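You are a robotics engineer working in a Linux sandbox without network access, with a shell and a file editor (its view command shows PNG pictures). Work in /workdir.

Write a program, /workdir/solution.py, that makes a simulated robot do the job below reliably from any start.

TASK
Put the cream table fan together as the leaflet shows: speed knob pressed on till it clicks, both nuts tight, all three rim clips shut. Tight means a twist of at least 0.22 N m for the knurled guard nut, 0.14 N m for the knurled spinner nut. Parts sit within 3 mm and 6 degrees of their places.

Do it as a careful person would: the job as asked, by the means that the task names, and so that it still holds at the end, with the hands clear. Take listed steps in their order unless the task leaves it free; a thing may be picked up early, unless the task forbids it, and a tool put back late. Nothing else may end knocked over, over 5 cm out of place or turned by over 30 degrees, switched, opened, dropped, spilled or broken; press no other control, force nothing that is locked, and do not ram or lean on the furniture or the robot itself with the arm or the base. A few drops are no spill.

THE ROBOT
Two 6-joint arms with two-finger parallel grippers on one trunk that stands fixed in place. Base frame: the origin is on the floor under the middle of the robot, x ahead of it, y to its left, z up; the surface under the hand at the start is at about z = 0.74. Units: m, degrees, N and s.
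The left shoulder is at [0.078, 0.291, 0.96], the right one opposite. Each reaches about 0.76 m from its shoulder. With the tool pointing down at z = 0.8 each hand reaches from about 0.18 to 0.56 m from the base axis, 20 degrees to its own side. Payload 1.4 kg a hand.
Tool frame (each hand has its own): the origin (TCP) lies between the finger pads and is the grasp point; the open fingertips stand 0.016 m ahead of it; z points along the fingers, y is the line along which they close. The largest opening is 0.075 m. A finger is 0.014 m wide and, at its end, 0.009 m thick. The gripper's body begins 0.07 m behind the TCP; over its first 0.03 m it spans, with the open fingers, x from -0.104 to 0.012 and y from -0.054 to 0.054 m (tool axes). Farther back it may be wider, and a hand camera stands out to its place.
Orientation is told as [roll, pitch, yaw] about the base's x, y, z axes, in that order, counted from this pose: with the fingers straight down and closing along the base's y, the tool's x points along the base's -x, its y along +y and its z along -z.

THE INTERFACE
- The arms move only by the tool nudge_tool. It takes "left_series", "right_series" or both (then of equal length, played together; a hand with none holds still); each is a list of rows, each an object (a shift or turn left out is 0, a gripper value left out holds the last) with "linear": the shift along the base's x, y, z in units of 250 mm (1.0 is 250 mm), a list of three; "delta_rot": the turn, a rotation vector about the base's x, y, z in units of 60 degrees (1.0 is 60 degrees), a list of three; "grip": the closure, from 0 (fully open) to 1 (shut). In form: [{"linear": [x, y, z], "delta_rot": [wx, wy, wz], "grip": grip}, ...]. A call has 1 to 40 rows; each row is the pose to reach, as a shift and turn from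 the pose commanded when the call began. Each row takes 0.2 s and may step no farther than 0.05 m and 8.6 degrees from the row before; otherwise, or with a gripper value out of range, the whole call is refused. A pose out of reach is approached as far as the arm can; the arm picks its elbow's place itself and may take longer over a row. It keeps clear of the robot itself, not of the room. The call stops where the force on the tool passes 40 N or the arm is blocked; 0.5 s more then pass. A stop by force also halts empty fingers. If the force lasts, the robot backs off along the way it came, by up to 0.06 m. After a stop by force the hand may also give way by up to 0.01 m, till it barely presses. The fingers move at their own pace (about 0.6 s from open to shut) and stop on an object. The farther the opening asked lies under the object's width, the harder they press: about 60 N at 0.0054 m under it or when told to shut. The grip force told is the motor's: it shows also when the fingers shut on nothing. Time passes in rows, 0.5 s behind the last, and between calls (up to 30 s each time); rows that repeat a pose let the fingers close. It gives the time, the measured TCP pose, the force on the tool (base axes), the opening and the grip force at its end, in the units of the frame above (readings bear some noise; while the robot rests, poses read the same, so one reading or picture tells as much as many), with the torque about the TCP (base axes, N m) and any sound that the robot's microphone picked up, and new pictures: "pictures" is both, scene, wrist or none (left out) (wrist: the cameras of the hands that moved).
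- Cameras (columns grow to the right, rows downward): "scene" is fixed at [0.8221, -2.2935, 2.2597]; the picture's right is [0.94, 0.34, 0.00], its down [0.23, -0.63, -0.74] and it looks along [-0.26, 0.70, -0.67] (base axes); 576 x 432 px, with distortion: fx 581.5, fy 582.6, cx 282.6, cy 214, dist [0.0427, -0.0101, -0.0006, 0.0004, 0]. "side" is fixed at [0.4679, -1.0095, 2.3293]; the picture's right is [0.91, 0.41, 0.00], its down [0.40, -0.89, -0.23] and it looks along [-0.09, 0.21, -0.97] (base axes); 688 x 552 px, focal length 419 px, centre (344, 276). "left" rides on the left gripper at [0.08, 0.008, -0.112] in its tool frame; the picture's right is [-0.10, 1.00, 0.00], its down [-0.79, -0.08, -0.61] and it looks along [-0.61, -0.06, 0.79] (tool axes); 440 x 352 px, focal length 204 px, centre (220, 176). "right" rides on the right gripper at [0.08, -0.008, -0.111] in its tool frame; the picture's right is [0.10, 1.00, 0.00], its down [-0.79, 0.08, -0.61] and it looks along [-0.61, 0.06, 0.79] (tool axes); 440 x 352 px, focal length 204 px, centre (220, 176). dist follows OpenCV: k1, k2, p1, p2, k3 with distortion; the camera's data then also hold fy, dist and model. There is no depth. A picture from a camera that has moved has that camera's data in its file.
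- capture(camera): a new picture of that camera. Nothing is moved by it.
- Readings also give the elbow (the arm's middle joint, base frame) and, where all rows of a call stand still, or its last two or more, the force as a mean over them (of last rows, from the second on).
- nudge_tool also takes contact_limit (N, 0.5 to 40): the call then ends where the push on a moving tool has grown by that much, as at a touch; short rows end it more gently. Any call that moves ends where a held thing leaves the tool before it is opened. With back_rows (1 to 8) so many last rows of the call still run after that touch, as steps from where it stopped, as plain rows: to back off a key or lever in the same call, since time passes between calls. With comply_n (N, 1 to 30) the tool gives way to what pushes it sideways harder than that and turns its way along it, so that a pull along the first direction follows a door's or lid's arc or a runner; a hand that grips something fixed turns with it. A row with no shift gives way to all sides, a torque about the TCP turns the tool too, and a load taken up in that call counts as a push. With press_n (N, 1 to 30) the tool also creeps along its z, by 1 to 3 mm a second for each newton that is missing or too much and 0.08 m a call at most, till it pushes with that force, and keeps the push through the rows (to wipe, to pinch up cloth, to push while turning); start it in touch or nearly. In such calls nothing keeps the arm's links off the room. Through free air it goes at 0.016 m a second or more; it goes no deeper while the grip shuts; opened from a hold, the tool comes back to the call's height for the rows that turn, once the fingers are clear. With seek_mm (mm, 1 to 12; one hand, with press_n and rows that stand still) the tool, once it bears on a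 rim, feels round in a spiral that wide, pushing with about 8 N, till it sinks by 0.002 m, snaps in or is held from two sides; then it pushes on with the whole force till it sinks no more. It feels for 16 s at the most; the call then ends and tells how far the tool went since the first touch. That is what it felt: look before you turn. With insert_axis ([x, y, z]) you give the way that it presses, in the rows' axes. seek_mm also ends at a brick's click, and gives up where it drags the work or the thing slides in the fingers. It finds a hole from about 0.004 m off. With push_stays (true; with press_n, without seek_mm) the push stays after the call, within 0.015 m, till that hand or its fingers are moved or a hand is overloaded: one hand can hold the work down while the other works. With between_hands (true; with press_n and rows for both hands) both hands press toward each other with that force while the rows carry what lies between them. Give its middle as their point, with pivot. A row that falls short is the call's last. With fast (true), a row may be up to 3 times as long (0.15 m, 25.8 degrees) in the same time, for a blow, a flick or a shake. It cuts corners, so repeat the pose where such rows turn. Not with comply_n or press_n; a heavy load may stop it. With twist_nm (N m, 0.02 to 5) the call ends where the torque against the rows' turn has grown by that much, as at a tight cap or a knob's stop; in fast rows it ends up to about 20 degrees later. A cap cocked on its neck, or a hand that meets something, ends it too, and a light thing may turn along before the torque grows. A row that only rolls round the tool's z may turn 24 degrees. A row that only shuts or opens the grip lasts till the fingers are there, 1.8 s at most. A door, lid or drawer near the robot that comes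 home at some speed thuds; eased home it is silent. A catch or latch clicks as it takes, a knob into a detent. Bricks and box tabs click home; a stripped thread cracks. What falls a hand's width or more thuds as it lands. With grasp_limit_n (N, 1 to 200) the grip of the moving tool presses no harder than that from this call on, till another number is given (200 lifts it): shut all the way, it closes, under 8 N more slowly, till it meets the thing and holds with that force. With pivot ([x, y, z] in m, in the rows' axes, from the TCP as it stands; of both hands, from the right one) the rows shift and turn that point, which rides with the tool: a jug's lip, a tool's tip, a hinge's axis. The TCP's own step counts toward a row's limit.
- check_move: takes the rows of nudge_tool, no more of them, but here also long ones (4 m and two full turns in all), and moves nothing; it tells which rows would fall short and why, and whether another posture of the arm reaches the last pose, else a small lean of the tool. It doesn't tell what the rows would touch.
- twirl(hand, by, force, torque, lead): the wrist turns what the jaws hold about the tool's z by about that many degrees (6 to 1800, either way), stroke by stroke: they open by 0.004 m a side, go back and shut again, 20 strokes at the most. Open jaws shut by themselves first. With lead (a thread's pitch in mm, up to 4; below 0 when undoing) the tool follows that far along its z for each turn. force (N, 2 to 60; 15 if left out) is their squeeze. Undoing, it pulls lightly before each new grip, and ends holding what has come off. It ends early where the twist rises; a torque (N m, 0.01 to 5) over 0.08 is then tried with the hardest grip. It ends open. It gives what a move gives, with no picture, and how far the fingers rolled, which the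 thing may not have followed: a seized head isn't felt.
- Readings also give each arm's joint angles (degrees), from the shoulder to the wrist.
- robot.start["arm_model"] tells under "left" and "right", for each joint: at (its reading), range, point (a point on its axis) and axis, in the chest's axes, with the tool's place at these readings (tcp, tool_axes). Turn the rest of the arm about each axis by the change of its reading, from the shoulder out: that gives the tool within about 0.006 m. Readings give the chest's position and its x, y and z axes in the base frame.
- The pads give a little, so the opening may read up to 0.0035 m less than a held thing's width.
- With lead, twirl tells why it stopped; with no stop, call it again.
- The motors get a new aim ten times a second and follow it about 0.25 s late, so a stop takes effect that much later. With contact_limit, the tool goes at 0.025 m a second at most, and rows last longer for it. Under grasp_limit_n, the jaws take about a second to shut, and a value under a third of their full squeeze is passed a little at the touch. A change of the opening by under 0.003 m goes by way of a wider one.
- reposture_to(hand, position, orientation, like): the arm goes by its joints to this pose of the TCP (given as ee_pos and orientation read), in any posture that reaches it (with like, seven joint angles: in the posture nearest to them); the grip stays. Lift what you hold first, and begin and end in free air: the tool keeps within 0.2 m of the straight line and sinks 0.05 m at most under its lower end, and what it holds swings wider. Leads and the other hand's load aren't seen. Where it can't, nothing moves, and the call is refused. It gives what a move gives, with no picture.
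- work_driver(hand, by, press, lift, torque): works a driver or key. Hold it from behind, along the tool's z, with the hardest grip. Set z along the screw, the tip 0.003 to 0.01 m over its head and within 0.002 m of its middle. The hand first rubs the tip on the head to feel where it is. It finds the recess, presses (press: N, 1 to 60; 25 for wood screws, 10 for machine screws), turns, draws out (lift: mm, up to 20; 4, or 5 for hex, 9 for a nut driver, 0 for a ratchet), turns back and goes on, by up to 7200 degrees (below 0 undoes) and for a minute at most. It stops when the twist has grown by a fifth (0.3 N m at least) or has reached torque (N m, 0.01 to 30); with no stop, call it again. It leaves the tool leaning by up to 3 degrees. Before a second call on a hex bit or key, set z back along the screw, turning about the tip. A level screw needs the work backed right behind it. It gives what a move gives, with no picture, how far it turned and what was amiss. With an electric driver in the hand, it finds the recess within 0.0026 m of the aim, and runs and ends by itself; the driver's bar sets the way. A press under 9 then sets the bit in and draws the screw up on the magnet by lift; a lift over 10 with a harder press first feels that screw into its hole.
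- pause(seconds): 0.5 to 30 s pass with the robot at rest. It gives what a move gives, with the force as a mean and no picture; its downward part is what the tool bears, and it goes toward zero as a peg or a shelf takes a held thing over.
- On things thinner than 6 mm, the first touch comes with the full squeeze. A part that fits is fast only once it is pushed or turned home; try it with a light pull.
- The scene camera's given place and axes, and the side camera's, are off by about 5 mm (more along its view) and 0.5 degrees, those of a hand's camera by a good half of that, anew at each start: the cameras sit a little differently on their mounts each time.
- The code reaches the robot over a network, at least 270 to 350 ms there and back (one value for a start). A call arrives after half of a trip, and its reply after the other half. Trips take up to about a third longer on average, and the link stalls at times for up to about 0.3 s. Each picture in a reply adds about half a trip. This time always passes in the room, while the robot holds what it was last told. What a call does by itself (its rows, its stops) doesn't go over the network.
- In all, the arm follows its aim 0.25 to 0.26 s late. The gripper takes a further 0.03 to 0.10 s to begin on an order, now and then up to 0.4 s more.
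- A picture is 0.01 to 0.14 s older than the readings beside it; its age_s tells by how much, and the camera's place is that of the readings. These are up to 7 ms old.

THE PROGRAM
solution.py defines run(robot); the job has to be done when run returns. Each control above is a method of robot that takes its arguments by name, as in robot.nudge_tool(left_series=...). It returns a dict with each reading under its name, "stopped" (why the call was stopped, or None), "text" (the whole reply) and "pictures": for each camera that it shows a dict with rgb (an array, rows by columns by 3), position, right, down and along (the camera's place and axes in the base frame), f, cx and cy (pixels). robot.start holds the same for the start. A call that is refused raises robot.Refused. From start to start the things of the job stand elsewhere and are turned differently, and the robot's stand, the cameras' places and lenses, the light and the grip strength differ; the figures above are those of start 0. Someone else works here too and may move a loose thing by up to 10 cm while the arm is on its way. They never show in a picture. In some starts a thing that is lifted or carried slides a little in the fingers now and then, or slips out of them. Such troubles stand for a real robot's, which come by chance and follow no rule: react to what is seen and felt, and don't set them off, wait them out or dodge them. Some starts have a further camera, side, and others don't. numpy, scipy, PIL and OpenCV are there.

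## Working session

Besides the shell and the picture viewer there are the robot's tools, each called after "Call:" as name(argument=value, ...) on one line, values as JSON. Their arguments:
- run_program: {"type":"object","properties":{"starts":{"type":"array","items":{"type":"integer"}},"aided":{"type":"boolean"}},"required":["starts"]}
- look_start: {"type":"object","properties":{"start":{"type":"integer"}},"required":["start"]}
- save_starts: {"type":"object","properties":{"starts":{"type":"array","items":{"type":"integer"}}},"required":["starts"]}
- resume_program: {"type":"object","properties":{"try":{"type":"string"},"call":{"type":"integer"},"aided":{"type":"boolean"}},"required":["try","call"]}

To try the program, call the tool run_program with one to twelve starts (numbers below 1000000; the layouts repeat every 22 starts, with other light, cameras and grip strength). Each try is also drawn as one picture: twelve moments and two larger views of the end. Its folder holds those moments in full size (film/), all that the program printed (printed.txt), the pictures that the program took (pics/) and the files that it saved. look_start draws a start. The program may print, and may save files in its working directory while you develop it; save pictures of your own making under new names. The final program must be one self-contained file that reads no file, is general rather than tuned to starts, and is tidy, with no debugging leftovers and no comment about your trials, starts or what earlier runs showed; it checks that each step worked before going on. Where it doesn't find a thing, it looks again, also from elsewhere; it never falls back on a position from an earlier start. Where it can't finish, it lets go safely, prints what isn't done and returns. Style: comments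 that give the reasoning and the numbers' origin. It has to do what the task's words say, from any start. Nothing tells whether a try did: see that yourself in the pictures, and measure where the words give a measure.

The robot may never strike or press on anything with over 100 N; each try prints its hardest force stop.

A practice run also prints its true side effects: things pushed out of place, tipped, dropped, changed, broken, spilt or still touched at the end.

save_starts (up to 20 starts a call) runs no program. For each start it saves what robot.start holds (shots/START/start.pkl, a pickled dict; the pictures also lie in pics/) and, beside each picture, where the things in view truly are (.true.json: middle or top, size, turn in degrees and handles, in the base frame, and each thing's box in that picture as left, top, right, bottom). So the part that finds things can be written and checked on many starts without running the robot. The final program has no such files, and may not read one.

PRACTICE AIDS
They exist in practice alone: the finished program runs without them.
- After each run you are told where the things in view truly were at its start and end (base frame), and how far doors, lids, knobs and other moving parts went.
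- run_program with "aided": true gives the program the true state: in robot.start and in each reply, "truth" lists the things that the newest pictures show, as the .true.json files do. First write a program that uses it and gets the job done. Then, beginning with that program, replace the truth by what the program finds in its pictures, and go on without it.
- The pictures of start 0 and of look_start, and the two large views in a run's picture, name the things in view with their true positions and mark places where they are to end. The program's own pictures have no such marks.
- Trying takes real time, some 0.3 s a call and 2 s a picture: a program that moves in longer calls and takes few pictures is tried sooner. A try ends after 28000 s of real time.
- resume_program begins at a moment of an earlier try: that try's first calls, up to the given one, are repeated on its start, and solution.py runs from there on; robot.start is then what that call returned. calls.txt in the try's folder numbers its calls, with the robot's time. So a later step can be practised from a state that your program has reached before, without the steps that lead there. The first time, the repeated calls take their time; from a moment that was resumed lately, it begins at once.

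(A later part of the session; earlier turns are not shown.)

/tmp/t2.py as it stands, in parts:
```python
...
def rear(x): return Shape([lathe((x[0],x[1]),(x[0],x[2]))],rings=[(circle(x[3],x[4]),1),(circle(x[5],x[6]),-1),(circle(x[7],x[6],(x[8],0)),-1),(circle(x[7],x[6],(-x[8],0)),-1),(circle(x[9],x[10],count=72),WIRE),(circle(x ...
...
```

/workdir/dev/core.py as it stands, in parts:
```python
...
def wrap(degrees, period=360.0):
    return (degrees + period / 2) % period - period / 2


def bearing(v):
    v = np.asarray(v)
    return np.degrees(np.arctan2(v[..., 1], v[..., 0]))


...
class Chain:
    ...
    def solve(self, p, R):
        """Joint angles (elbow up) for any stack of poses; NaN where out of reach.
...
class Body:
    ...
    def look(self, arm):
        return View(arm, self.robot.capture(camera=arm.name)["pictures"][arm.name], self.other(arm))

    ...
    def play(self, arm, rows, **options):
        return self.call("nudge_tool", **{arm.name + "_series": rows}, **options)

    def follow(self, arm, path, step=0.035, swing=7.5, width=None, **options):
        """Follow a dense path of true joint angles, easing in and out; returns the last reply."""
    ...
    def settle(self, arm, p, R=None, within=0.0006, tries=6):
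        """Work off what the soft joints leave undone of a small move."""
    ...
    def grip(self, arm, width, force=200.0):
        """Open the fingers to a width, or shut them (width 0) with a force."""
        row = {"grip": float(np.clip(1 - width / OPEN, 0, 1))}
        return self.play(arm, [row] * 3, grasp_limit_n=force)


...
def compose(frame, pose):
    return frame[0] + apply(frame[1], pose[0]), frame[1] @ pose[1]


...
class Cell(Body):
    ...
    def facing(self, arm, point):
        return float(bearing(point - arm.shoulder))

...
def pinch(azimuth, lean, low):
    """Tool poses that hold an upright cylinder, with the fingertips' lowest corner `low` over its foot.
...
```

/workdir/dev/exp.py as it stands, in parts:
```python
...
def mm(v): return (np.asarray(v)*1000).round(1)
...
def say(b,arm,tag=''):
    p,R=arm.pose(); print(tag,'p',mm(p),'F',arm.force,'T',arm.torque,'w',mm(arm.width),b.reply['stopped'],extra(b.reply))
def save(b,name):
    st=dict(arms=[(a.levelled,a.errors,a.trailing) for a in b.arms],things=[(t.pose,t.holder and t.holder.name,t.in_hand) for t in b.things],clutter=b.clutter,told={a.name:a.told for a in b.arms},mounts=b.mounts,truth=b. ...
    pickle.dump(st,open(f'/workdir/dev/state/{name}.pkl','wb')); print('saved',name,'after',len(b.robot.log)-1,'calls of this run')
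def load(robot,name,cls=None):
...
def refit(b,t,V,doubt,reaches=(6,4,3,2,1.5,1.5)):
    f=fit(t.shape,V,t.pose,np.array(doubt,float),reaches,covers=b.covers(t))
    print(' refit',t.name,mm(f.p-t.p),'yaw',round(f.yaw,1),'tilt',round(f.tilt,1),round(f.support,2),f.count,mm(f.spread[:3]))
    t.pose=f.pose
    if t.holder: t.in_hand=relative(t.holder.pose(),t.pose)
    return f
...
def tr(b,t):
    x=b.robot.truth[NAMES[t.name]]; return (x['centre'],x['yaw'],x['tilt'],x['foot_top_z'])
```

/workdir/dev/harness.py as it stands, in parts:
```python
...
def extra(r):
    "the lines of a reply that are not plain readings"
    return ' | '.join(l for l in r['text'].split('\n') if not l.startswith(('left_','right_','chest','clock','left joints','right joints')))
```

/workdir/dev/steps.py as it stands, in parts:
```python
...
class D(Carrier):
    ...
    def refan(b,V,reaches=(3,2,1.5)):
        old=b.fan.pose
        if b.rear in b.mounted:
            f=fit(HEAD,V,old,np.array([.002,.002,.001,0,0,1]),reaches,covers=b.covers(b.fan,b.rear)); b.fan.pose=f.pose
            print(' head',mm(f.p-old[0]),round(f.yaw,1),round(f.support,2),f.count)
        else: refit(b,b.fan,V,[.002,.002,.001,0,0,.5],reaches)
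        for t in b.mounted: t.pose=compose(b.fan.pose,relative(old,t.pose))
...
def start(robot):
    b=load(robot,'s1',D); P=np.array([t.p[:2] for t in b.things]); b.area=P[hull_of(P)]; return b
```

```bash
cd /workdir && ls runs/008_start1/pics/*.png | tr '\n' ' '; tail -5 runs/016_start1/calls.txt; cat dev/mont.py dev/crop.py; python3 - <<'E'
import json
for x in json.load(open('shots/1/pics/'+[f for f in __import__('os').listdir('shots/1/pics') if f.endswith('scene.true.json')][0]))['things']: print(x)
E
```

```text
runs/008_start1/pics/000_left.png runs/008_start1/pics/000_right.png runs/008_start1/pics/000_scene.png runs/008_start1/pics/000_side.png runs/008_start1/pics/003_left.png runs/008_start1/pics/006_left.png runs/008_start1/pics/009_left.png runs/008_start1/pics/011_left.png runs/008_start1/pics/014_left.png runs/008_start1/pics/016_left.png runs/008_start1/pics/019_left.png runs/008_start1/pics/021_left.png runs/008_start1/pics/024_left.png runs/008_start1/pics/026_left.png runs/008_start1/pics/029_left.png runs/008_start1/pics/031_left.png runs/008_start1/pics/034_left.png runs/008_start1/pics/038_right.png runs/008_start1/pics/040_right.png runs/008_start1/pics/043_right.png runs/008_start1/pics/045_right.png runs/008_start1/pics/048_right.png runs/008_start1/pics/050_right.png runs/008_start1/pics/053_right.png runs/008_start1/pics/055_right.png runs/008_start1/pics/058_right.png runs/008_start1/pics/060_right.png runs/008_start1/pics/063_right.png runs/008_start1/pics/065_right.png runs/008_start1/pics/068_right.png 222 421.7 s nudge_tool
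223 424.1 s nudge_tool
224 428.5 s nudge_tool
225 430.1 s nudge_tool
226 430.4 s capture
import sys,cv2,numpy as np,glob
out=sys.argv[1]; sc=float(sys.argv[2]); nc=int(sys.argv[3]); fs=sys.argv[4:]
rot=out.endswith('r.png')
ims=[]
for f in fs:
    im=cv2.imread(f)
    if rot: im=im[::-1,::-1]
    im=cv2.resize(im,None,fx=sc,fy=sc,interpolation=cv2.INTER_CUBIC)
    cv2.putText(im,f.split('/')[-1][:-4],(3,14),0,0.5,(0,255,255),1); ims.append(im)
h=max(i.shape[0] for i in ims); w=max(i.shape[1] for i in ims)
ims=[cv2.copyMakeBorder(i,0,h-i.shape[0],0,w-i.shape[1],0) for i in ims]
while len(ims)%nc: ims.append(np.zeros_like(ims[0]))
cv2.imwrite(out,np.vstack([np.hstack(ims[i:i+nc]) for i in range(0,len(ims),nc)]))
import sys,cv2,numpy as np
# crop.py out scale ncols x0,y0,x1,y1 files...   (pictures are turned upright)
out=sys.argv[1]; sc=float(sys.argv[2]); nc=int(sys.argv[3]); x0,y0,x1,y1=map(int,sys.argv[4].split(',')); fs=sys.argv[5:]
ims=[]
for f in fs:
    im=cv2.imread(f)[y0:y1,x0:x1][::-1,::-1]
    im=cv2.resize(im,None,fx=sc,fy=sc,interpolation=cv2.INTER_CUBIC)
    cv2.putText(im,f.split('/')[-1][:-4],(3,14),0,0.5,(0,255,255),1); ims.append(im)
while len(ims)%nc: ims.append(np.zeros_like(ims[0]))
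cv2.imwrite(out,np.vstack([np.hstack(ims[i:i+nc]) for i in range(0,len(ims),nc)]))
{'name': 'cream table fan', 'centre': [0.429, -0.07, 0.841], 'size': [0.124, 0.184, 0.203], 'yaw': -42.0, 'tilt': 0, 'foot_top_z': [0.74, 0.943], 'box': [390, 153, 433, 195]}
{'name': 'rear guard', 'centre': [0.563, -0.206, 0.757], 'size': [0.18, 0.18, 0.034], 'yaw': -38.0, 'tilt': 0, 'foot_top_z': [0.74, 0.774], 'box': [394, 195, 435, 226]}
{'name': 'blue propeller', 'centre': [0.67, -0.009, 0.753], 'size': [0.144, 0.145, 0.026], 'yaw': 39.0, 'tilt': 0, 'foot_top_z': [0.74, 0.766], 'box': [443, 194, 477, 218]}
{'name': 'front guard', 'centre': [0.289, 0.08, 0.768], 'size': [0.187, 0.187, 0.056], 'yaw': -35.0, 'tilt': 0, 'foot_top_z': [0.74, 0.796], 'box': [388, 145, 423, 170]}
{'name': 'speed knob', 'centre': [0.462, 0.11, 0.749], 'size': [0.027, 0.027, 0.018], 'yaw': 54.0, 'tilt': 0, 'foot_top_z': [0.74, 0.758], 'box': [434, 169, 440, 175]}
{'name': 'knurled guard nut', 'centre': [0.514, 0.054, 0.747], 'size': [0.045, 0.045, 0.015], 'yaw': 136.0, 'tilt': 0, 'foot_top_z': [0.74, 0.755], 'box': [434, 178, 444, 187]}
{'name': 'knurled spinner nut', 'centre': [0.354, 0.254, 0.749], 'size': [0.031, 0.031, 0.019], 'yaw': -148.0, 'tilt': 0, 'foot_top_z': [0.74, 0.759], 'box': [433, 147, 440, 153]}
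{'name': 'back rim clip', 'centre': [0.349, 0.164, 0.748], 'moves': 'turns', 'axis': [0.81, -0.58, 0.0], 'pivot': [0.344, 0.158, 0.746], 'now': 110.0, 'shut_open': [0.0, 110.0]}
{'name': 'right rim clip', 'centre': [0.332, -0.014, 0.748], 'moves': 'turns', 'axis': [-0.91, -0.42, 0.0], 'pivot': [0.329, -0.006, 0.746], 'now': 110.0, 'shut_open': [0.0, 110.0]}
{'name': 'left rim clip', 'centre': [0.186, 0.09, 0.748], 'moves': 'turns', 'axis': [0.1, 1.0, 0.0], 'pivot': [0.194, 0.089, 0.746], 'now': 110.0, 'shut_open': [0.0, 110.0]}
{'name': 'red plug', 'centre': [0.288, 0.285, 0.746], 'size': [0.012, 0.012, 0.053], 'yaw': -45.0, 'tilt': 90, 'foot_top_z': [0.74, 0.752]}
{'name': 'red test lead', 'centre': [0.181, 0.207, 0.742], 'corners': [[0.241, 0.295, 0.746], [0.108, 0.155, 0.742], [0.129, 0.132, 0.742], [0.269, 0.267, 0.746]], 'top_z': 0.746, 'box': [389, 136, 425, 143]}
{'name': 'red plug', 'centre': [0.26, 0.314, 0.746], 'size': [0.012, 0.012, 0.053], 'yaw': -45.0, 'tilt': 90, 'foot_top_z': [0.74, 0.752]}
{'name': 'yellow plug', 'centre': [0.232, 0.342, 0.746], 'size': [0.012, 0.012, 0.053], 'yaw': -45.0, 'tilt': 90, 'foot_top_z': [0.74, 0.752]}
{'name': 'yellow test lead', 'centre': [0.124, 0.263, 0.742], 'corners': [[0.185, 0.351, 0.746], [0.048, 0.206, 0.742], [0.068, 0.189, 0.742], [0.213, 0.323, 0.746]], 'top_z': 0.746, 'box': [409, 129, 423, 134]}
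{'name': 'red plug', 'centre': [0.175, 0.398, 0.746], 'size': [0.012, 0.012, 0.053], 'yaw': -45.0, 'tilt': 90, 'foot_top_z': [0.74, 0.752]}
```

View /workdir/runs/016_start1/film.png

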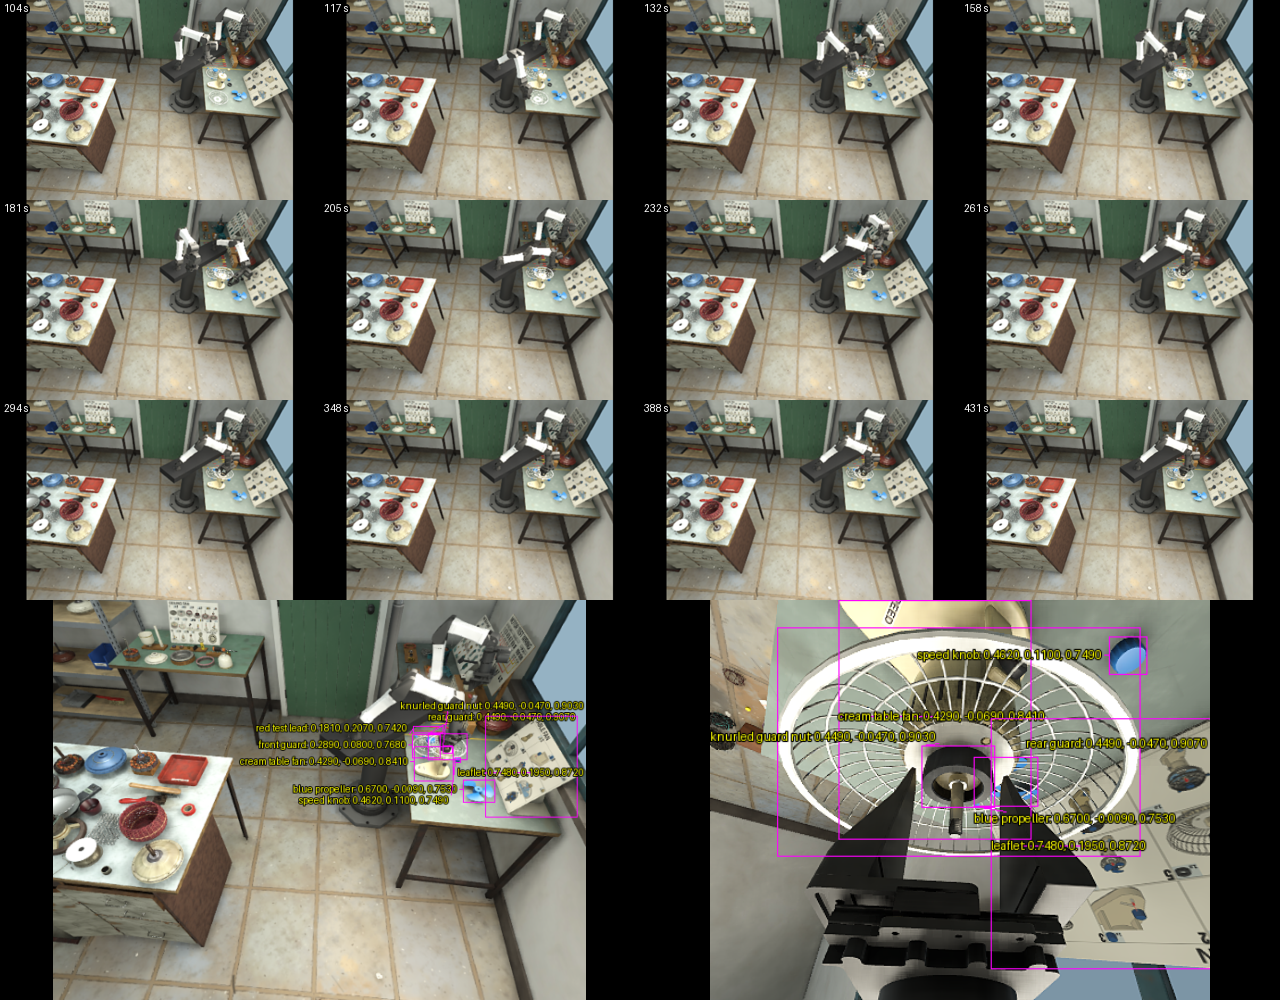

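```bash
cd /workdir && python3 dev/mont.py pics/a_r.png 1.3 3 runs/008_start1/pics/0{14,19,21,29,53,55,58,63,65}_*.png 2>&1 | tail -1; ls runs/008_start1/pics/0{14,19,21,29,53,55,58,63,65}_*.png
```

```text
runs/008_start1/pics/014_left.png
runs/008_start1/pics/019_left.png
runs/008_start1/pics/021_left.png
runs/008_start1/pics/029_left.png
runs/008_start1/pics/053_right.png
runs/008_start1/pics/055_right.png
runs/008_start1/pics/058_right.png
runs/008_start1/pics/063_right.png
runs/008_start1/pics/065_right.png
```

View /workdir/pics/a_r.png

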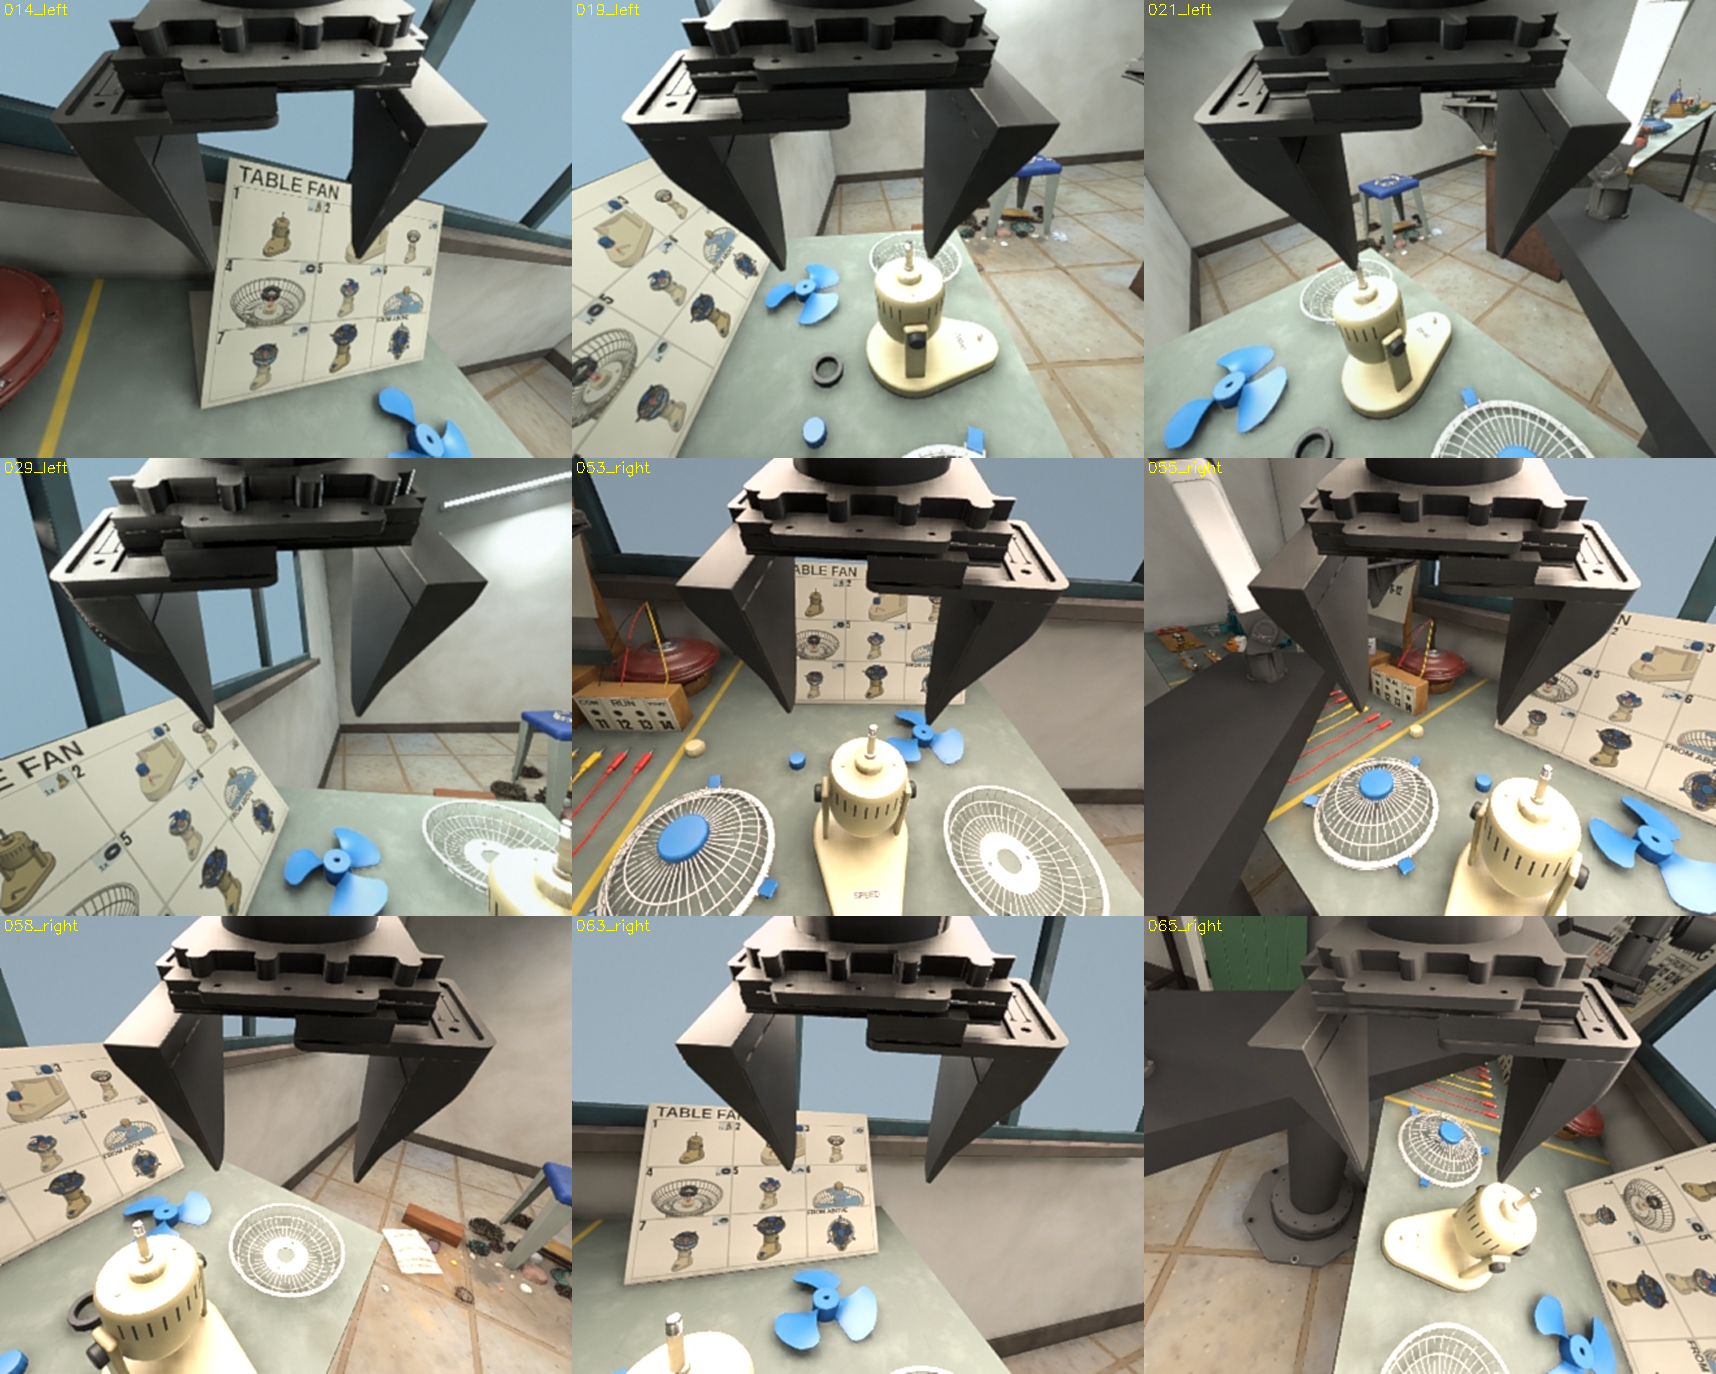

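```bash
cd /workdir && cat > solution.py <<'E'
import sys
sys.path.insert(0,'/workdir/dev')
from steps import *
def run(robot):
    b=start(robot)
    try: go(b)
    finally: b.robot.save()
def go(b):
    arm=b.right; n=b.nut
    b.rear.pose=(b.fan.at([0,0,FACE]),b.fan.pose[1]); n.pose=(b.fan.at([0,0,.1545]),np.eye(3)); b.mounted=(b.rear,)
    V=[b.look(arm)]; b.refan(V); refit(b,n,V,[.0005,.0005,.002,2,2,0],(4,3,2,1.5)); print(mm(n.p-b.fan.p),tr(b,n),tr(b,b.rear),tr(b,b.fan))
    assert abs(tr(b,n)[3][0]-0.896)<0.002
    az=b.facing(arm,b.fan.p); lean=20; low=0.003
    pose=lambda A:compose((np.r_[b.fan.p[:2],n.p[2]],np.eye(3)),pinch(az+A,lean,low))
    now=lambda:wrap(bearing(arm.pose()[1][:,1])-90-az)
    def stroke(a0,a1,dz,**kw):
        p,R=pose(np.linspace(a0,a1,40)); p[:,2]+=np.linspace(0,dz,40)
        return b.follow(arm,arm.solve(p,R)[1:],**kw)
    for k in range(14):
        stroke(now(),45,0); b.settle(arm,*pose(45),within=0.001); b.grip(arm,0,20); say(b,arm,'grip'); print(b.reply['right_grasp_force'])
        y0=tr(b,b.fan)[1]
        if n.p[2]-b.fan.p[2]>0.1535: stroke(45,-45,-.0005,swing=6,twist_nm=0.2); say(b,arm,'turned %.1f'%now())
        else:
            for a in np.arange(45,-45,-10.):
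                stroke(a,a-10,0,swing=4); say(b,arm,' step %.1f'%now()); b.look(arm); print('   ',tr(b,n)[1],tr(b,b.fan)[:3])
                if abs(tr(b,b.fan)[1]-y0)>8: break
        b.grip(arm,2*n.radius+0.012)
        V=[b.look(arm)]; b.refan(V); n.pose=(np.r_[b.fan.p[:2],n.p[2]],np.eye(3)); refit(b,n,V,[.0005,.0005,.002,2,2,0],(4,3,2,1.5)); print(k,mm(n.p-b.fan.p),tr(b,n),tr(b,b.fan)[:3])
        if abs(tr(b,b.fan)[1]-y0)>8: break
E
```

```text
(no output)
```

Call:
resume_program(try="016_start1", call=226, aided=true)

```text
start 1: the program ran to its end; ended at 842 s after 309 calls; force stops 0; side effects: none; picture: runs/017_start1/film.png
truly, at the start (base frame, m): cream table fan middle [0.429, -0.07, 0.841], turned -42.0 degrees; rear guard middle [0.563, -0.206, 0.757], turned -38.0 degrees; blue propeller middle [0.67, -0.009, 0.753], turned 39.0 degrees; front guard middle [0.289, 0.08, 0.768], turned -35.0 degrees; speed knob middle [0.462, 0.11, 0.749], turned 54.0 degrees; knurled guard nut middle [0.514, 0.054, 0.747], turned 136.0 degrees; knurled spinner nut middle [0.354, 0.254, 0.749], turned -148.0 degrees; back rim clip middle [0.349, 0.164, 0.748], turned to 110.0 degrees (shut 0.0, open 110.0); right rim clip middle [0.332, -0.014, 0.748], turned to 110.0 degrees (shut 0.0, open 110.0); left rim clip middle [0.186, 0.09, 0.748], turned to 110.0 degrees (shut 0.0, open 110.0); red plug middle [0.288, 0.285, 0.746], turned -45.0 degrees; red test lead middle [0.181, 0.207, 0.742]; red plug middle [0.26, 0.314, 0.746], turned -45.0 degrees; yellow plug middle [0.232, 0.342, 0.746], turned -45.0 degrees; yellow test lead middle [0.124, 0.263, 0.742]; red plug middle [0.175, 0.398, 0.746], turned -45.0 degrees
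truly, at the end (base frame, m): cream table fan middle [0.426, -0.07, 0.841], turned -43.0 degrees; rear guard middle [0.447, -0.048, 0.907], turned -42.0 degrees; blue propeller middle [0.67, -0.009, 0.753], turned 39.0 degrees; front guard middle [0.289, 0.08, 0.768], turned -35.0 degrees; speed knob middle [0.462, 0.11, 0.749], turned 54.0 degrees; knurled guard nut middle [0.447, -0.048, 0.9], turned 154.0 degrees; knurled spinner nut middle [0.354, 0.254, 0.749], turned -148.0 degrees; yellow plug middle [0.232, 0.342, 0.746], turned -45.0 degrees; yellow plug middle [0.203, 0.37, 0.746], turned -45.0 degrees; red plug middle [0.26, 0.314, 0.746], turned -45.0 degrees; red plug middle [0.175, 0.398, 0.746], turned -45.0 degrees; red plug middle [0.288, 0.285, 0.746], turned -45.0 degrees; back rim clip middle [0.349, 0.164, 0.748], turned to 110.0 degrees (shut 0.0, open 110.0); red test lead middle [0.181, 0.207, 0.742]; leaflet middle [0.748, 0.195, 0.872], turned -43.0 degrees
truly, parts that move: back rim clip turns from 0 (shut) to 110 (open) degrees: 110 at the start, 110 to 110 on the way, 110 at the end; right rim clip turns from 0 (shut) to 110 (open) degrees: 110 at the start, 110 to 110 on the way, 110 at the end; left rim clip turns from 0 (shut) to 110 (open) degrees: 110 at the start, 110 to 110 on the way, 110 at the end
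42.0, 0)
 step 4.9 p [442.9 -54.  914.9] F [ 0.9 -0.4  3.8] T [0.03 0.02 0.04] w 43.2 None 
    -92.0 ([0.428, -0.069, 0.841], -42.0, 0)
 step -4.9 p [442.9 -53.9 914.4] F [ 1.1 -1.2  2.3] T [0.24 0.05 0.06] w 43.2 None 
    -102.0 ([0.428, -0.069, 0.841], -42.0, 0)
 step -14.9 p [442.8 -53.8 914.3] F [-1.3 -0.9  1.2] T [-0.18 -0.04  0.02] w 43.2 None 
    -112.0 ([0.428, -0.069, 0.841], -42.0, 0)
 step -25.4 p [442.7 -53.4 914.5] F [ 2.3 -0.6  3.4] T [0.01 0.03 0.04] w 43.2 None 
    -123.0 ([0.428, -0.069, 0.841], -42.0, 0)
 step -35.0 p [442.7 -53.5 914.3] F [2.5 0.1 2. ] T [-0.18  0.04  0.02] w 43.2 None 
    -132.0 ([0.428, -0.069, 0.841], -42.0, 0)
 step -45.3 p [442.4 -53.5 913.9] F [-1.5 -3.5  1. ] T [ 0.17 -0.12  0.07] w 43.0 None 
    -143.0 ([0.428, -0.069, 0.841], -42.0, 0)
 head [-0.5  0.7 -0.1] -43.9 0.78 463
 refit guard nut [ 0.  -0.1 -0.4] yaw 0.0 tilt 0.9 0.82 133 [0.4 0.2 0.4]
12 [  0.   -0.1 150.9] ([0.448, -0.047, 0.9], -143.0, 0, [0.892, 0.907]) ([0.428, -0.069, 0.841], -42.0, 0)
grip p [443.2 -55.  911.8] F [-0.2  0.5  0.4] T [-0.01 -0.06  0.01] w 43.1 None 
16.3
 step 35.3 p [442.8 -54.7 911.7] F [2.  0.6 0.5] T [-0.02  0.18  0.03] w 43.1 None 
    -126.0 ([0.428, -0.069, 0.841], -42.0, 0)
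 step 25.0 p [442.5 -54.5 911.6] F [ 0.2 -1.1 -0.5] T [ 0.   -0.05  0.05] w 43.1 None 
    -136.0 ([0.428, -0.069, 0.841], -42.0, 0)
 step 14.8 p [442.6 -54.1 912. ] F [2.4 1.1 0.2] T [0.13 0.03 0.04] w 43.1 None 
    -146.0 ([0.428, -0.069, 0.841], -42.0, 0)
 step 4.7 p [442.4 -54.1 912. ] F [ 2.5  0.  -0.6] T [0.06 0.05 0.03] w 43.1 None 
    -156.0 ([0.428, -0.069, 0.841], -42.0, 0)
 step -5.2 p [442.3 -53.4 912.3] F [ 3.9 -0.2 -2.1] T [0.13 0.18 0.06] w 43.1 None 
    -166.0 ([0.428, -0.069, 0.841], -42.0, 0)
 step -15.1 p [441.8 -53.3 912.2] F [ 1.8 -1.5 -2.2] T [0.09 0.09 0.07] w 43.1 None 
    -176.0 ([0.428, -0.069, 0.841], -42.0, 0)
 step -24.9 p [441.8 -53.2 912.1] F [ 2.2 -1.2 -3.8] T [ 0.22 -0.05  0.01] w 43.1 None 
    174.0 ([0.428, -0.069, 0.841], -42.0, 0)
 step -35.0 p [441.6 -53.  912.2] F [ 2.4 -0.9 -3.2] T [-0.06 -0.06  0.02] w 43.1 None 
    164.0 ([0.428, -0.069, 0.841], -42.0, 0)
 step -45.6 p [440.2 -53.7 912.6] F [ 5.3 -0.1 -3.8] T [ 0.22 -0.15  0.08] w 43.1 None 
    154.0 ([0.426, -0.07, 0.841], -43.0, 0)
 head [-0.5 -1.4  0.6] -44.1 0.82 477
 refit guard nut [ 0.1 -0.   0.4] yaw -0.0 tilt 0.3 0.89 152 [0.5 0.2 0.4]
13 [  0.1  -0.  150.6] ([0.447, -0.048, 0.9], 154.0, 0, [0.892, 0.907]) ([0.426, -0.07, 0.841], -43.0, 0)
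```

```bash
cd /workdir && grep -v -e '^    ' -e '^ head' -e '^ refit' runs/017_start1/printed.txt | cut -c1-200 | awk '/step/{ if (++n%3) next} {print}' | head -90
```

```text
[  1.6  -0.1 153.4] ([0.449, -0.047, 0.903], -145.0, 0, [0.896, 0.911]) ([0.449, -0.048, 0.907], -42.0, 0, [0.89, 0.924]) ([0.429, -0.069, 0.841], -42.0, 0, [0.74, 0.943])
grip p [443.8 -53.8 915.1] F [-0.1 -0.6  0.2] T [ 0.01 -0.02  0.02] w 42.9 None 
16.6
 step 14.8 p [443.6 -53.9 915.4] F [ 0.7 -0.5 -1.6] T [0.17 0.05 0.06] w 42.9 None 
 step -15.0 p [443.  -53.4 915.4] F [ 2.3 -0.6 -2. ] T [-0.03  0.06  0.06] w 42.9 None 
 step -45.2 p [442.1 -53.4 915.3] F [ 2.3 -1.1 -3.2] T [ 0.   -0.16  0.05] w 42.9 None 
0 [  0.2   0.3 154.2] ([0.449, -0.047, 0.903], 125.0, 0, [0.896, 0.911]) ([0.429, -0.069, 0.841], -42.0, 0)
grip p [443.5 -55.2 916.9] F [ 0.  -0.5  0.6] T [0.03 0.03 0.02] w 43.7 None 
16.0
turned -45.2 p [443.1 -54.6 916.6] F [-1.5 -1.2 -0.3] T [ 0.18 -0.09  0.01] w 43.7 None 
1 [  0.2   0.4 153.9] ([0.449, -0.047, 0.903], 41.0, 0, [0.895, 0.91]) ([0.429, -0.069, 0.841], -42.0, 0)
grip p [443.6 -55.7 915.9] F [0.8 0.1 0.9] T [-0.03 -0.01 -0.01] w 43.6 None 
16.0
turned -44.9 p [443.  -54.9 915.1] F [-3.  -1.9 -0.5] T [ 0.19 -0.06  0.08] w 43.6 None 
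2 [  0.2   0.4 153.6] ([0.449, -0.047, 0.903], -50.0, 0, [0.895, 0.91]) ([0.429, -0.069, 0.841], -42.0, 0)
grip p [443.7 -54.9 915.2] F [1.6 0.1 1.2] T [-0.09 -0.15  0.02] w 43.6 None 
16.5
turned -45.2 p [443.4 -54.6 915.1] F [2.7 0.2 0.3] T [ 0.2  -0.06  0.04] w 43.6 None 
3 [  0.2   0.4 153.3] ([0.449, -0.047, 0.902], -141.0, 0, [0.895, 0.91]) ([0.429, -0.069, 0.841], -42.0, 0)
grip p [443.6 -55.3 915.2] F [0.9 0.2 0.8] T [-0.02 -0.06 -0.01] w 43.8 None 
16.2
 step 14.9 p [443.4 -55.2 915.1] F [ 0.9  0.6 -0.6] T [-0.08 -0.05  0.05] w 43.5 None 
 step -15.1 p [442.8 -54.5 914.7] F [ 0.  -2.1 -2. ] T [ 0.29 -0.04  0.01] w 43.1 None 
 step -45.4 p [442.9 -54.2 915. ] F [ 1.  -1.4 -2. ] T [ 0.02 -0.01  0.03] w 43.1 None 
4 [  0.1   0.3 153. ] ([0.449, -0.047, 0.902], 125.0, 0, [0.894, 0.909]) ([0.429, -0.069, 0.841], -42.0, 0)
grip p [443.7 -55.3 914.8] F [-0.1  0.1  0.4] T [-0.06 -0.07  0.04] w 43.3 None 
16.2
 step 15.1 p [443.  -55.2 914.9] F [ 1.5  1.3 -0.2] T [-0.05 -0.13  0.05] w 43.3 None 
 step -15.0 p [442.8 -54.5 914.8] F [ 1.  -1.4 -2.1] T [0.24 0.02 0.08] w 43.4 None 
 step -44.7 p [442.3 -54.  914.9] F [ 2.1 -0.9 -3.9] T [-0.09  0.07  0.04] w 43.0 None 
5 [  0.2   0.3 152.6] ([0.449, -0.047, 0.902], 36.0, 0, [0.894, 0.909]) ([0.428, -0.069, 0.841], -42.0, 0)
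grip p [443.8 -55.5 917.1] F [1.2 0.7 0.3] T [-0.03  0.23 -0.01] w 44.3 None 
16.6
 step 15.0 p [443.  -54.9 916.8] F [0.6 0.1 2.1] T [0.08 0.12 0.05] w 44.3 None 
 step -15.2 p [442.5 -54.4 916.2] F [-0.1 -2.1  1.4] T [ 0.12 -0.01  0.02] w 44.3 None 
 step -45.4 p [442.6 -53.5 915.9] F [ 1.4 -0.7  1.9] T [0.05 0.02 0.02] w 44.3 None 
6 [  0.1   0.3 152.4] ([0.449, -0.047, 0.901], -42.0, 0, [0.894, 0.909]) ([0.428, -0.069, 0.841], -42.0, 0)
grip p [443.9 -54.7 913.2] F [-1.7 -0.4  0.2] T [-0.05 -0.29 -0.03] w 42.8 None 
16.4
 step 14.5 p [443.9 -54.4 913.1] F [2.1 0.5 1.3] T [0.05 0.11 0.01] w 42.8 None 
 step -15.0 p [442.9 -54.  913.7] F [ 2.6 -0.6 -3. ] T [0.19 0.05 0.02] w 42.8 None 
 step -45.1 p [441.9 -54.1 913.4] F [ 0.5 -1.2 -4.4] T [-0.18 -0.03  0.05] w 42.8 None 
7 [  0.1  -0.1 152.3] ([0.448, -0.047, 0.901], -116.0, 0, [0.894, 0.909]) ([0.428, -0.069, 0.841], -42.0, 0)
grip p [443.  -55.3 916.7] F [-0.6 -0.5 -0.4] T [0.05 0.   0.01] w 44.0 None 
16.9
 step 15.0 p [442.4 -54.7 916.5] F [-0.2  0.2  2.1] T [ 0.01 -0.01  0.04] w 44.0 None 
 step -14.9 p [441.8 -54.  915.8] F [-0.4 -1.1  3.7] T [-0.18  0.01  0.04] w 44.0 None 
 step -44.9 p [441.7 -53.  915.4] F [-0.3 -3.7  2.1] T [ 0.05 -0.02  0.05] w 44.0 None 
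8 [  0.   -0.2 152. ] ([0.448, -0.047, 0.901], 165.0, 0, [0.893, 0.908]) ([0.428, -0.069, 0.841], -42.0, 0)
grip p [442.9 -55.4 912.3] F [1.1 0.9 0. ] T [-0.01  0.13 -0.02] w 43.2 None 
16.4
 step 14.9 p [442.4 -55.1 912.7] F [3.  0.3 0.5] T [0.08 0.16 0.04] w 43.2 None 
 step -15.0 p [441.5 -54.1 912.8] F [ 1.8 -0.8 -1.7] T [0.15 0.17 0.04] w 43.2 None 
 step -44.8 p [441.4 -53.1 912.9] F [ 0.8 -0.8 -3.7] T [ 0.11 -0.07  0.01] w 43.2 None 
9 [  0.2  -0.1 151.7] ([0.448, -0.047, 0.901], 94.0, 0, [0.893, 0.908]) ([0.428, -0.069, 0.841], -42.0, 0)
grip p [443.4 -54.5 914.3] F [1.6 0.6 0.3] T [0.01 0.14 0.03] w 44.5 None 
16.5
 step 15.0 p [442.9 -53.9 914.5] F [2.8 1.  0.1] T [0.04 0.07 0.02] w 44.5 None 
 step -15.1 p [442.5 -54.  914.4] F [ 1.5 -0.2 -1.1] T [-0.01 -0.04  0.06] w 44.5 None 
 step -45.0 p [441.9 -53.5 914.2] F [ 1.8 -0.5 -0.3] T [-0.04  0.    0.04] w 44.5 None 
10 [  0.1  -0.1 151.5] ([0.448, -0.047, 0.9], 20.0, 0, [0.893, 0.908]) ([0.428, -0.069, 0.841], -42.0, 0)
grip p [443.  -54.8 913.9] F [1.8 0.  0.6] T [-0.01  0.23  0.01] w 44.2 None 
16.6
 step 15.2 p [442.9 -54.6 913.7] F [ 0.5 -0.1 -0.3] T [-0.02 -0.1  -0.03] w 44.2 None 
 step -14.9 p [442.4 -54.1 913.9] F [1.2 0.3 0.2] T [-0.08 -0.07  0.04] w 43.9 None 
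 step -44.8 p [441.8 -53.5 914.2] F [ 1.4 -1.   0.3] T [-0.04 -0.03 -0.01] w 43.9 None 
11 [  0.   -0.1 151.1] ([0.448, -0.047, 0.9], -63.0, 0, [0.893, 0.908]) ([0.428, -0.069, 0.841], -42.0, 0)
grip p [443.3 -54.5 915.6] F [1.8 0.4 1.3] T [0.04 0.25 0.05] w 43.3 None 
16.9
 step 15.1 p [443.1 -54.1 915.1] F [ 0.6 -0.2  2.4] T [0.16 0.12 0.03] w 43.2 None 
 step -14.9 p [442.8 -53.8 914.3] F [-1.3 -0.9  1.2] T [-0.18 -0.04  0.02] w 43.2 None 
 step -45.3 p [442.4 -53.5 913.9] F [-1.5 -3.5  1. ] T [ 0.17 -0.12  0.07] w 43.0 None 
12 [  0.   -0.1 150.9] ([0.448, -0.047, 0.9], -143.0, 0, [0.892, 0.907]) ([0.428, -0.069, 0.841], -42.0, 0)
grip p [443.2 -55.  911.8] F [-0.2  0.5  0.4] T [-0.01 -0.06  0.01] w 43.1 None 
16.3
 step 14.8 p [442.6 -54.1 912. ] F [2.4 1.1 0.2] T [0.13 0.03 0.04] w 43.1 None 
 step -15.1 p [441.8 -53.3 912.2] F [ 1.8 -1.5 -2.2] T [0.09 0.09 0.07] w 43.1 None 
 step -45.6 p [440.2 -53.7 912.6] F [ 5.3 -0.1 -3.8] T [ 0.22 -0.15  0.08] w 43.1 None 
13 [  0.1  -0.  150.6] ([0.447, -0.048, 0.9], 154.0, 0, [0.892, 0.907]) ([0.426, -0.07, 0.841], -43.0, 0)
```

```bash
cd /workdir && tail -3 runs/017_start1/calls.txt; cat > solution.py <<'E'
import sys
sys.path.insert(0,'/workdir/dev')
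from steps import *
def run(robot):
    b=start(robot)
    try: go(b)
    finally: b.robot.save()
def go(b):
    arm=b.right; n=b.nut
    b.rear.pose=(b.fan.at([0,0,FACE]),b.fan.pose[1]); n.pose=(b.fan.at([0,0,.1506]),np.eye(3)); b.mounted=(b.rear,)
    V=[b.look(arm)]; b.refan(V); b.refan(V);n.pose=(np.r_[b.fan.p[:2],n.p[2]],np.eye(3)); refit(b,n,V,[.0005,.0005,.002,2,2,0],(4,3,2,1.5)); print(mm(n.p-b.fan.p),tr(b,n),tr(b,b.rear),tr(b,b.fan))
    assert abs(tr(b,n)[3][0]-0.892)<0.002
    az=b.facing(arm,b.fan.p); lean=20; low=0.003
    pose=lambda A:compose((np.r_[b.fan.p[:2],n.p[2]],np.eye(3)),pinch(az+A,lean,low))
    now=lambda:wrap(bearing(arm.pose()[1][:,1])-90-az)
    def stroke(a0,a1,dz,**kw):
        p,R=pose(np.linspace(a0,a1,40)); p[:,2]+=np.linspace(0,dz,40)
        return b.follow(arm,arm.solve(p,R)[1:],**kw)
    for k in range(6):
        stroke(now(),45,0); b.settle(arm,*pose(45),within=0.001); b.grip(arm,0,20); say(b,arm,'grip')
        y0=tr(b,b.fan)[1]
        for a in np.arange(45,-45,-10.):
            stroke(a,a-10,0,swing=4); b.play(arm,[{}]*4); b.look(arm); print(' step %.1f'%now(),arm.force,arm.torque,mm(arm.width),extra(b.reply),tr(b,n)[1],tr(b,b.fan)[:3])
            if abs(tr(b,b.fan)[1]-y0)>12: break
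        b.grip(arm,2*n.radius+0.012)
        V=[b.look(arm)]; b.refan(V); n.pose=(np.r_[b.fan.p[:2],n.p[2]],np.eye(3)); refit(b,n,V,[.0005,.0005,.002,2,2,0],(4,3,2,1.5)); print(k,mm(n.p-b.fan.p),tr(b,n),tr(b,b.fan)[:3])
        if abs(tr(b,b.fan)[1]-y0)>8: break
E
```

```text
533 839.8 s capture
534 841.6 s nudge_tool
535 841.9 s capture
```

Call:
resume_program(try="017_start1", call=309, aided=true)

```text
start 1: the program crashed; ended at 553 s after 1 calls; force stops 0; side effects: tf nut is still touched; picture: runs/018_start1/film.png
truly, at the start (base frame, m): cream table fan middle [0.429, -0.07, 0.841], turned -42.0 degrees; rear guard middle [0.563, -0.206, 0.757], turned -38.0 degrees; blue propeller middle [0.67, -0.009, 0.753], turned 39.0 degrees; front guard middle [0.289, 0.08, 0.768], turned -35.0 degrees; speed knob middle [0.462, 0.11, 0.749], turned 54.0 degrees; knurled guard nut middle [0.514, 0.054, 0.747], turned 136.0 degrees; knurled spinner nut middle [0.354, 0.254, 0.749], turned -148.0 degrees; back rim clip middle [0.349, 0.164, 0.748], turned to 110.0 degrees (shut 0.0, open 110.0); right rim clip middle [0.332, -0.014, 0.748], turned to 110.0 degrees (shut 0.0, open 110.0); left rim clip middle [0.186, 0.09, 0.748], turned to 110.0 degrees (shut 0.0, open 110.0); red plug middle [0.288, 0.285, 0.746], turned -45.0 degrees; red test lead middle [0.181, 0.207, 0.742]; red plug middle [0.26, 0.314, 0.746], turned -45.0 degrees; yellow plug middle [0.232, 0.342, 0.746], turned -45.0 degrees; yellow test lead middle [0.124, 0.263, 0.742]; red plug middle [0.175, 0.398, 0.746], turned -45.0 degrees
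truly, at the end (base frame, m): cream table fan middle [0.428, -0.069, 0.841], turned -42.0 degrees; rear guard middle [0.448, -0.048, 0.907], turned -42.0 degrees; blue propeller middle [0.67, -0.009, 0.753], turned 39.0 degrees; front guard middle [0.289, 0.08, 0.768], turned -35.0 degrees; speed knob middle [0.462, 0.11, 0.749], turned 54.0 degrees; knurled guard nut middle [0.449, -0.047, 0.902], turned 70.0 degrees; knurled spinner nut middle [0.354, 0.254, 0.749], turned -148.0 degrees; yellow plug middle [0.232, 0.342, 0.746], turned -45.0 degrees; yellow plug middle [0.203, 0.37, 0.746], turned -45.0 degrees; red plug middle [0.26, 0.314, 0.746], turned -45.0 degrees; red plug middle [0.175, 0.398, 0.746], turned -45.0 degrees; red plug middle [0.288, 0.285, 0.746], turned -45.0 degrees; back rim clip middle [0.349, 0.164, 0.748], turned to 110.0 degrees (shut 0.0, open 110.0); yellow test lead middle [0.124, 0.263, 0.742]; red test lead middle [0.181, 0.207, 0.742]; leaflet middle [0.748, 0.195, 0.872], turned -43.0 degrees
truly, parts that move: back rim clip turns from 0 (shut) to 110 (open) degrees: 110 at the start, 110 to 110 on the way, 110 at the end; right rim clip turns from 0 (shut) to 110 (open) degrees: 110 at the start, 110 to 110 on the way, 110 at the end; left rim clip turns from 0 (shut) to 110 (open) degrees: 110 at the start, 110 to 110 on the way, 110 at the end
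 head [-1.1  0.4  0.8] -43.8 0.42 268
 head [-1.3  0.7  1.4] -43.8 0.78 497
 refit guard nut [ 0.1 -0.1 -1.2] yaw -0.0 tilt 0.5 0.42 65 [0.4 0.3 0.5]
[  0.1  -0.1 147.2] ([0.449, -0.047, 0.902], 70.0, 0, [0.894, 0.909]) ([0.448, -0.048, 0.907], -42.0, 0, [0.89, 0.924]) ([0.428, -0.069, 0.841], -42.0, 0, [0.74, 0.943])
Traceback (most recent call last):
  File "solution.py", line 6, in run
    try: go(b)
         ~~^^^
  File "solution.py", line 12, in go
    assert abs(tr(b,n)[3][0]-0.892)<0.002
           ^^^^^^^^^^^^^^^^^^^^^^^^^^^^^^
AssertionError
```

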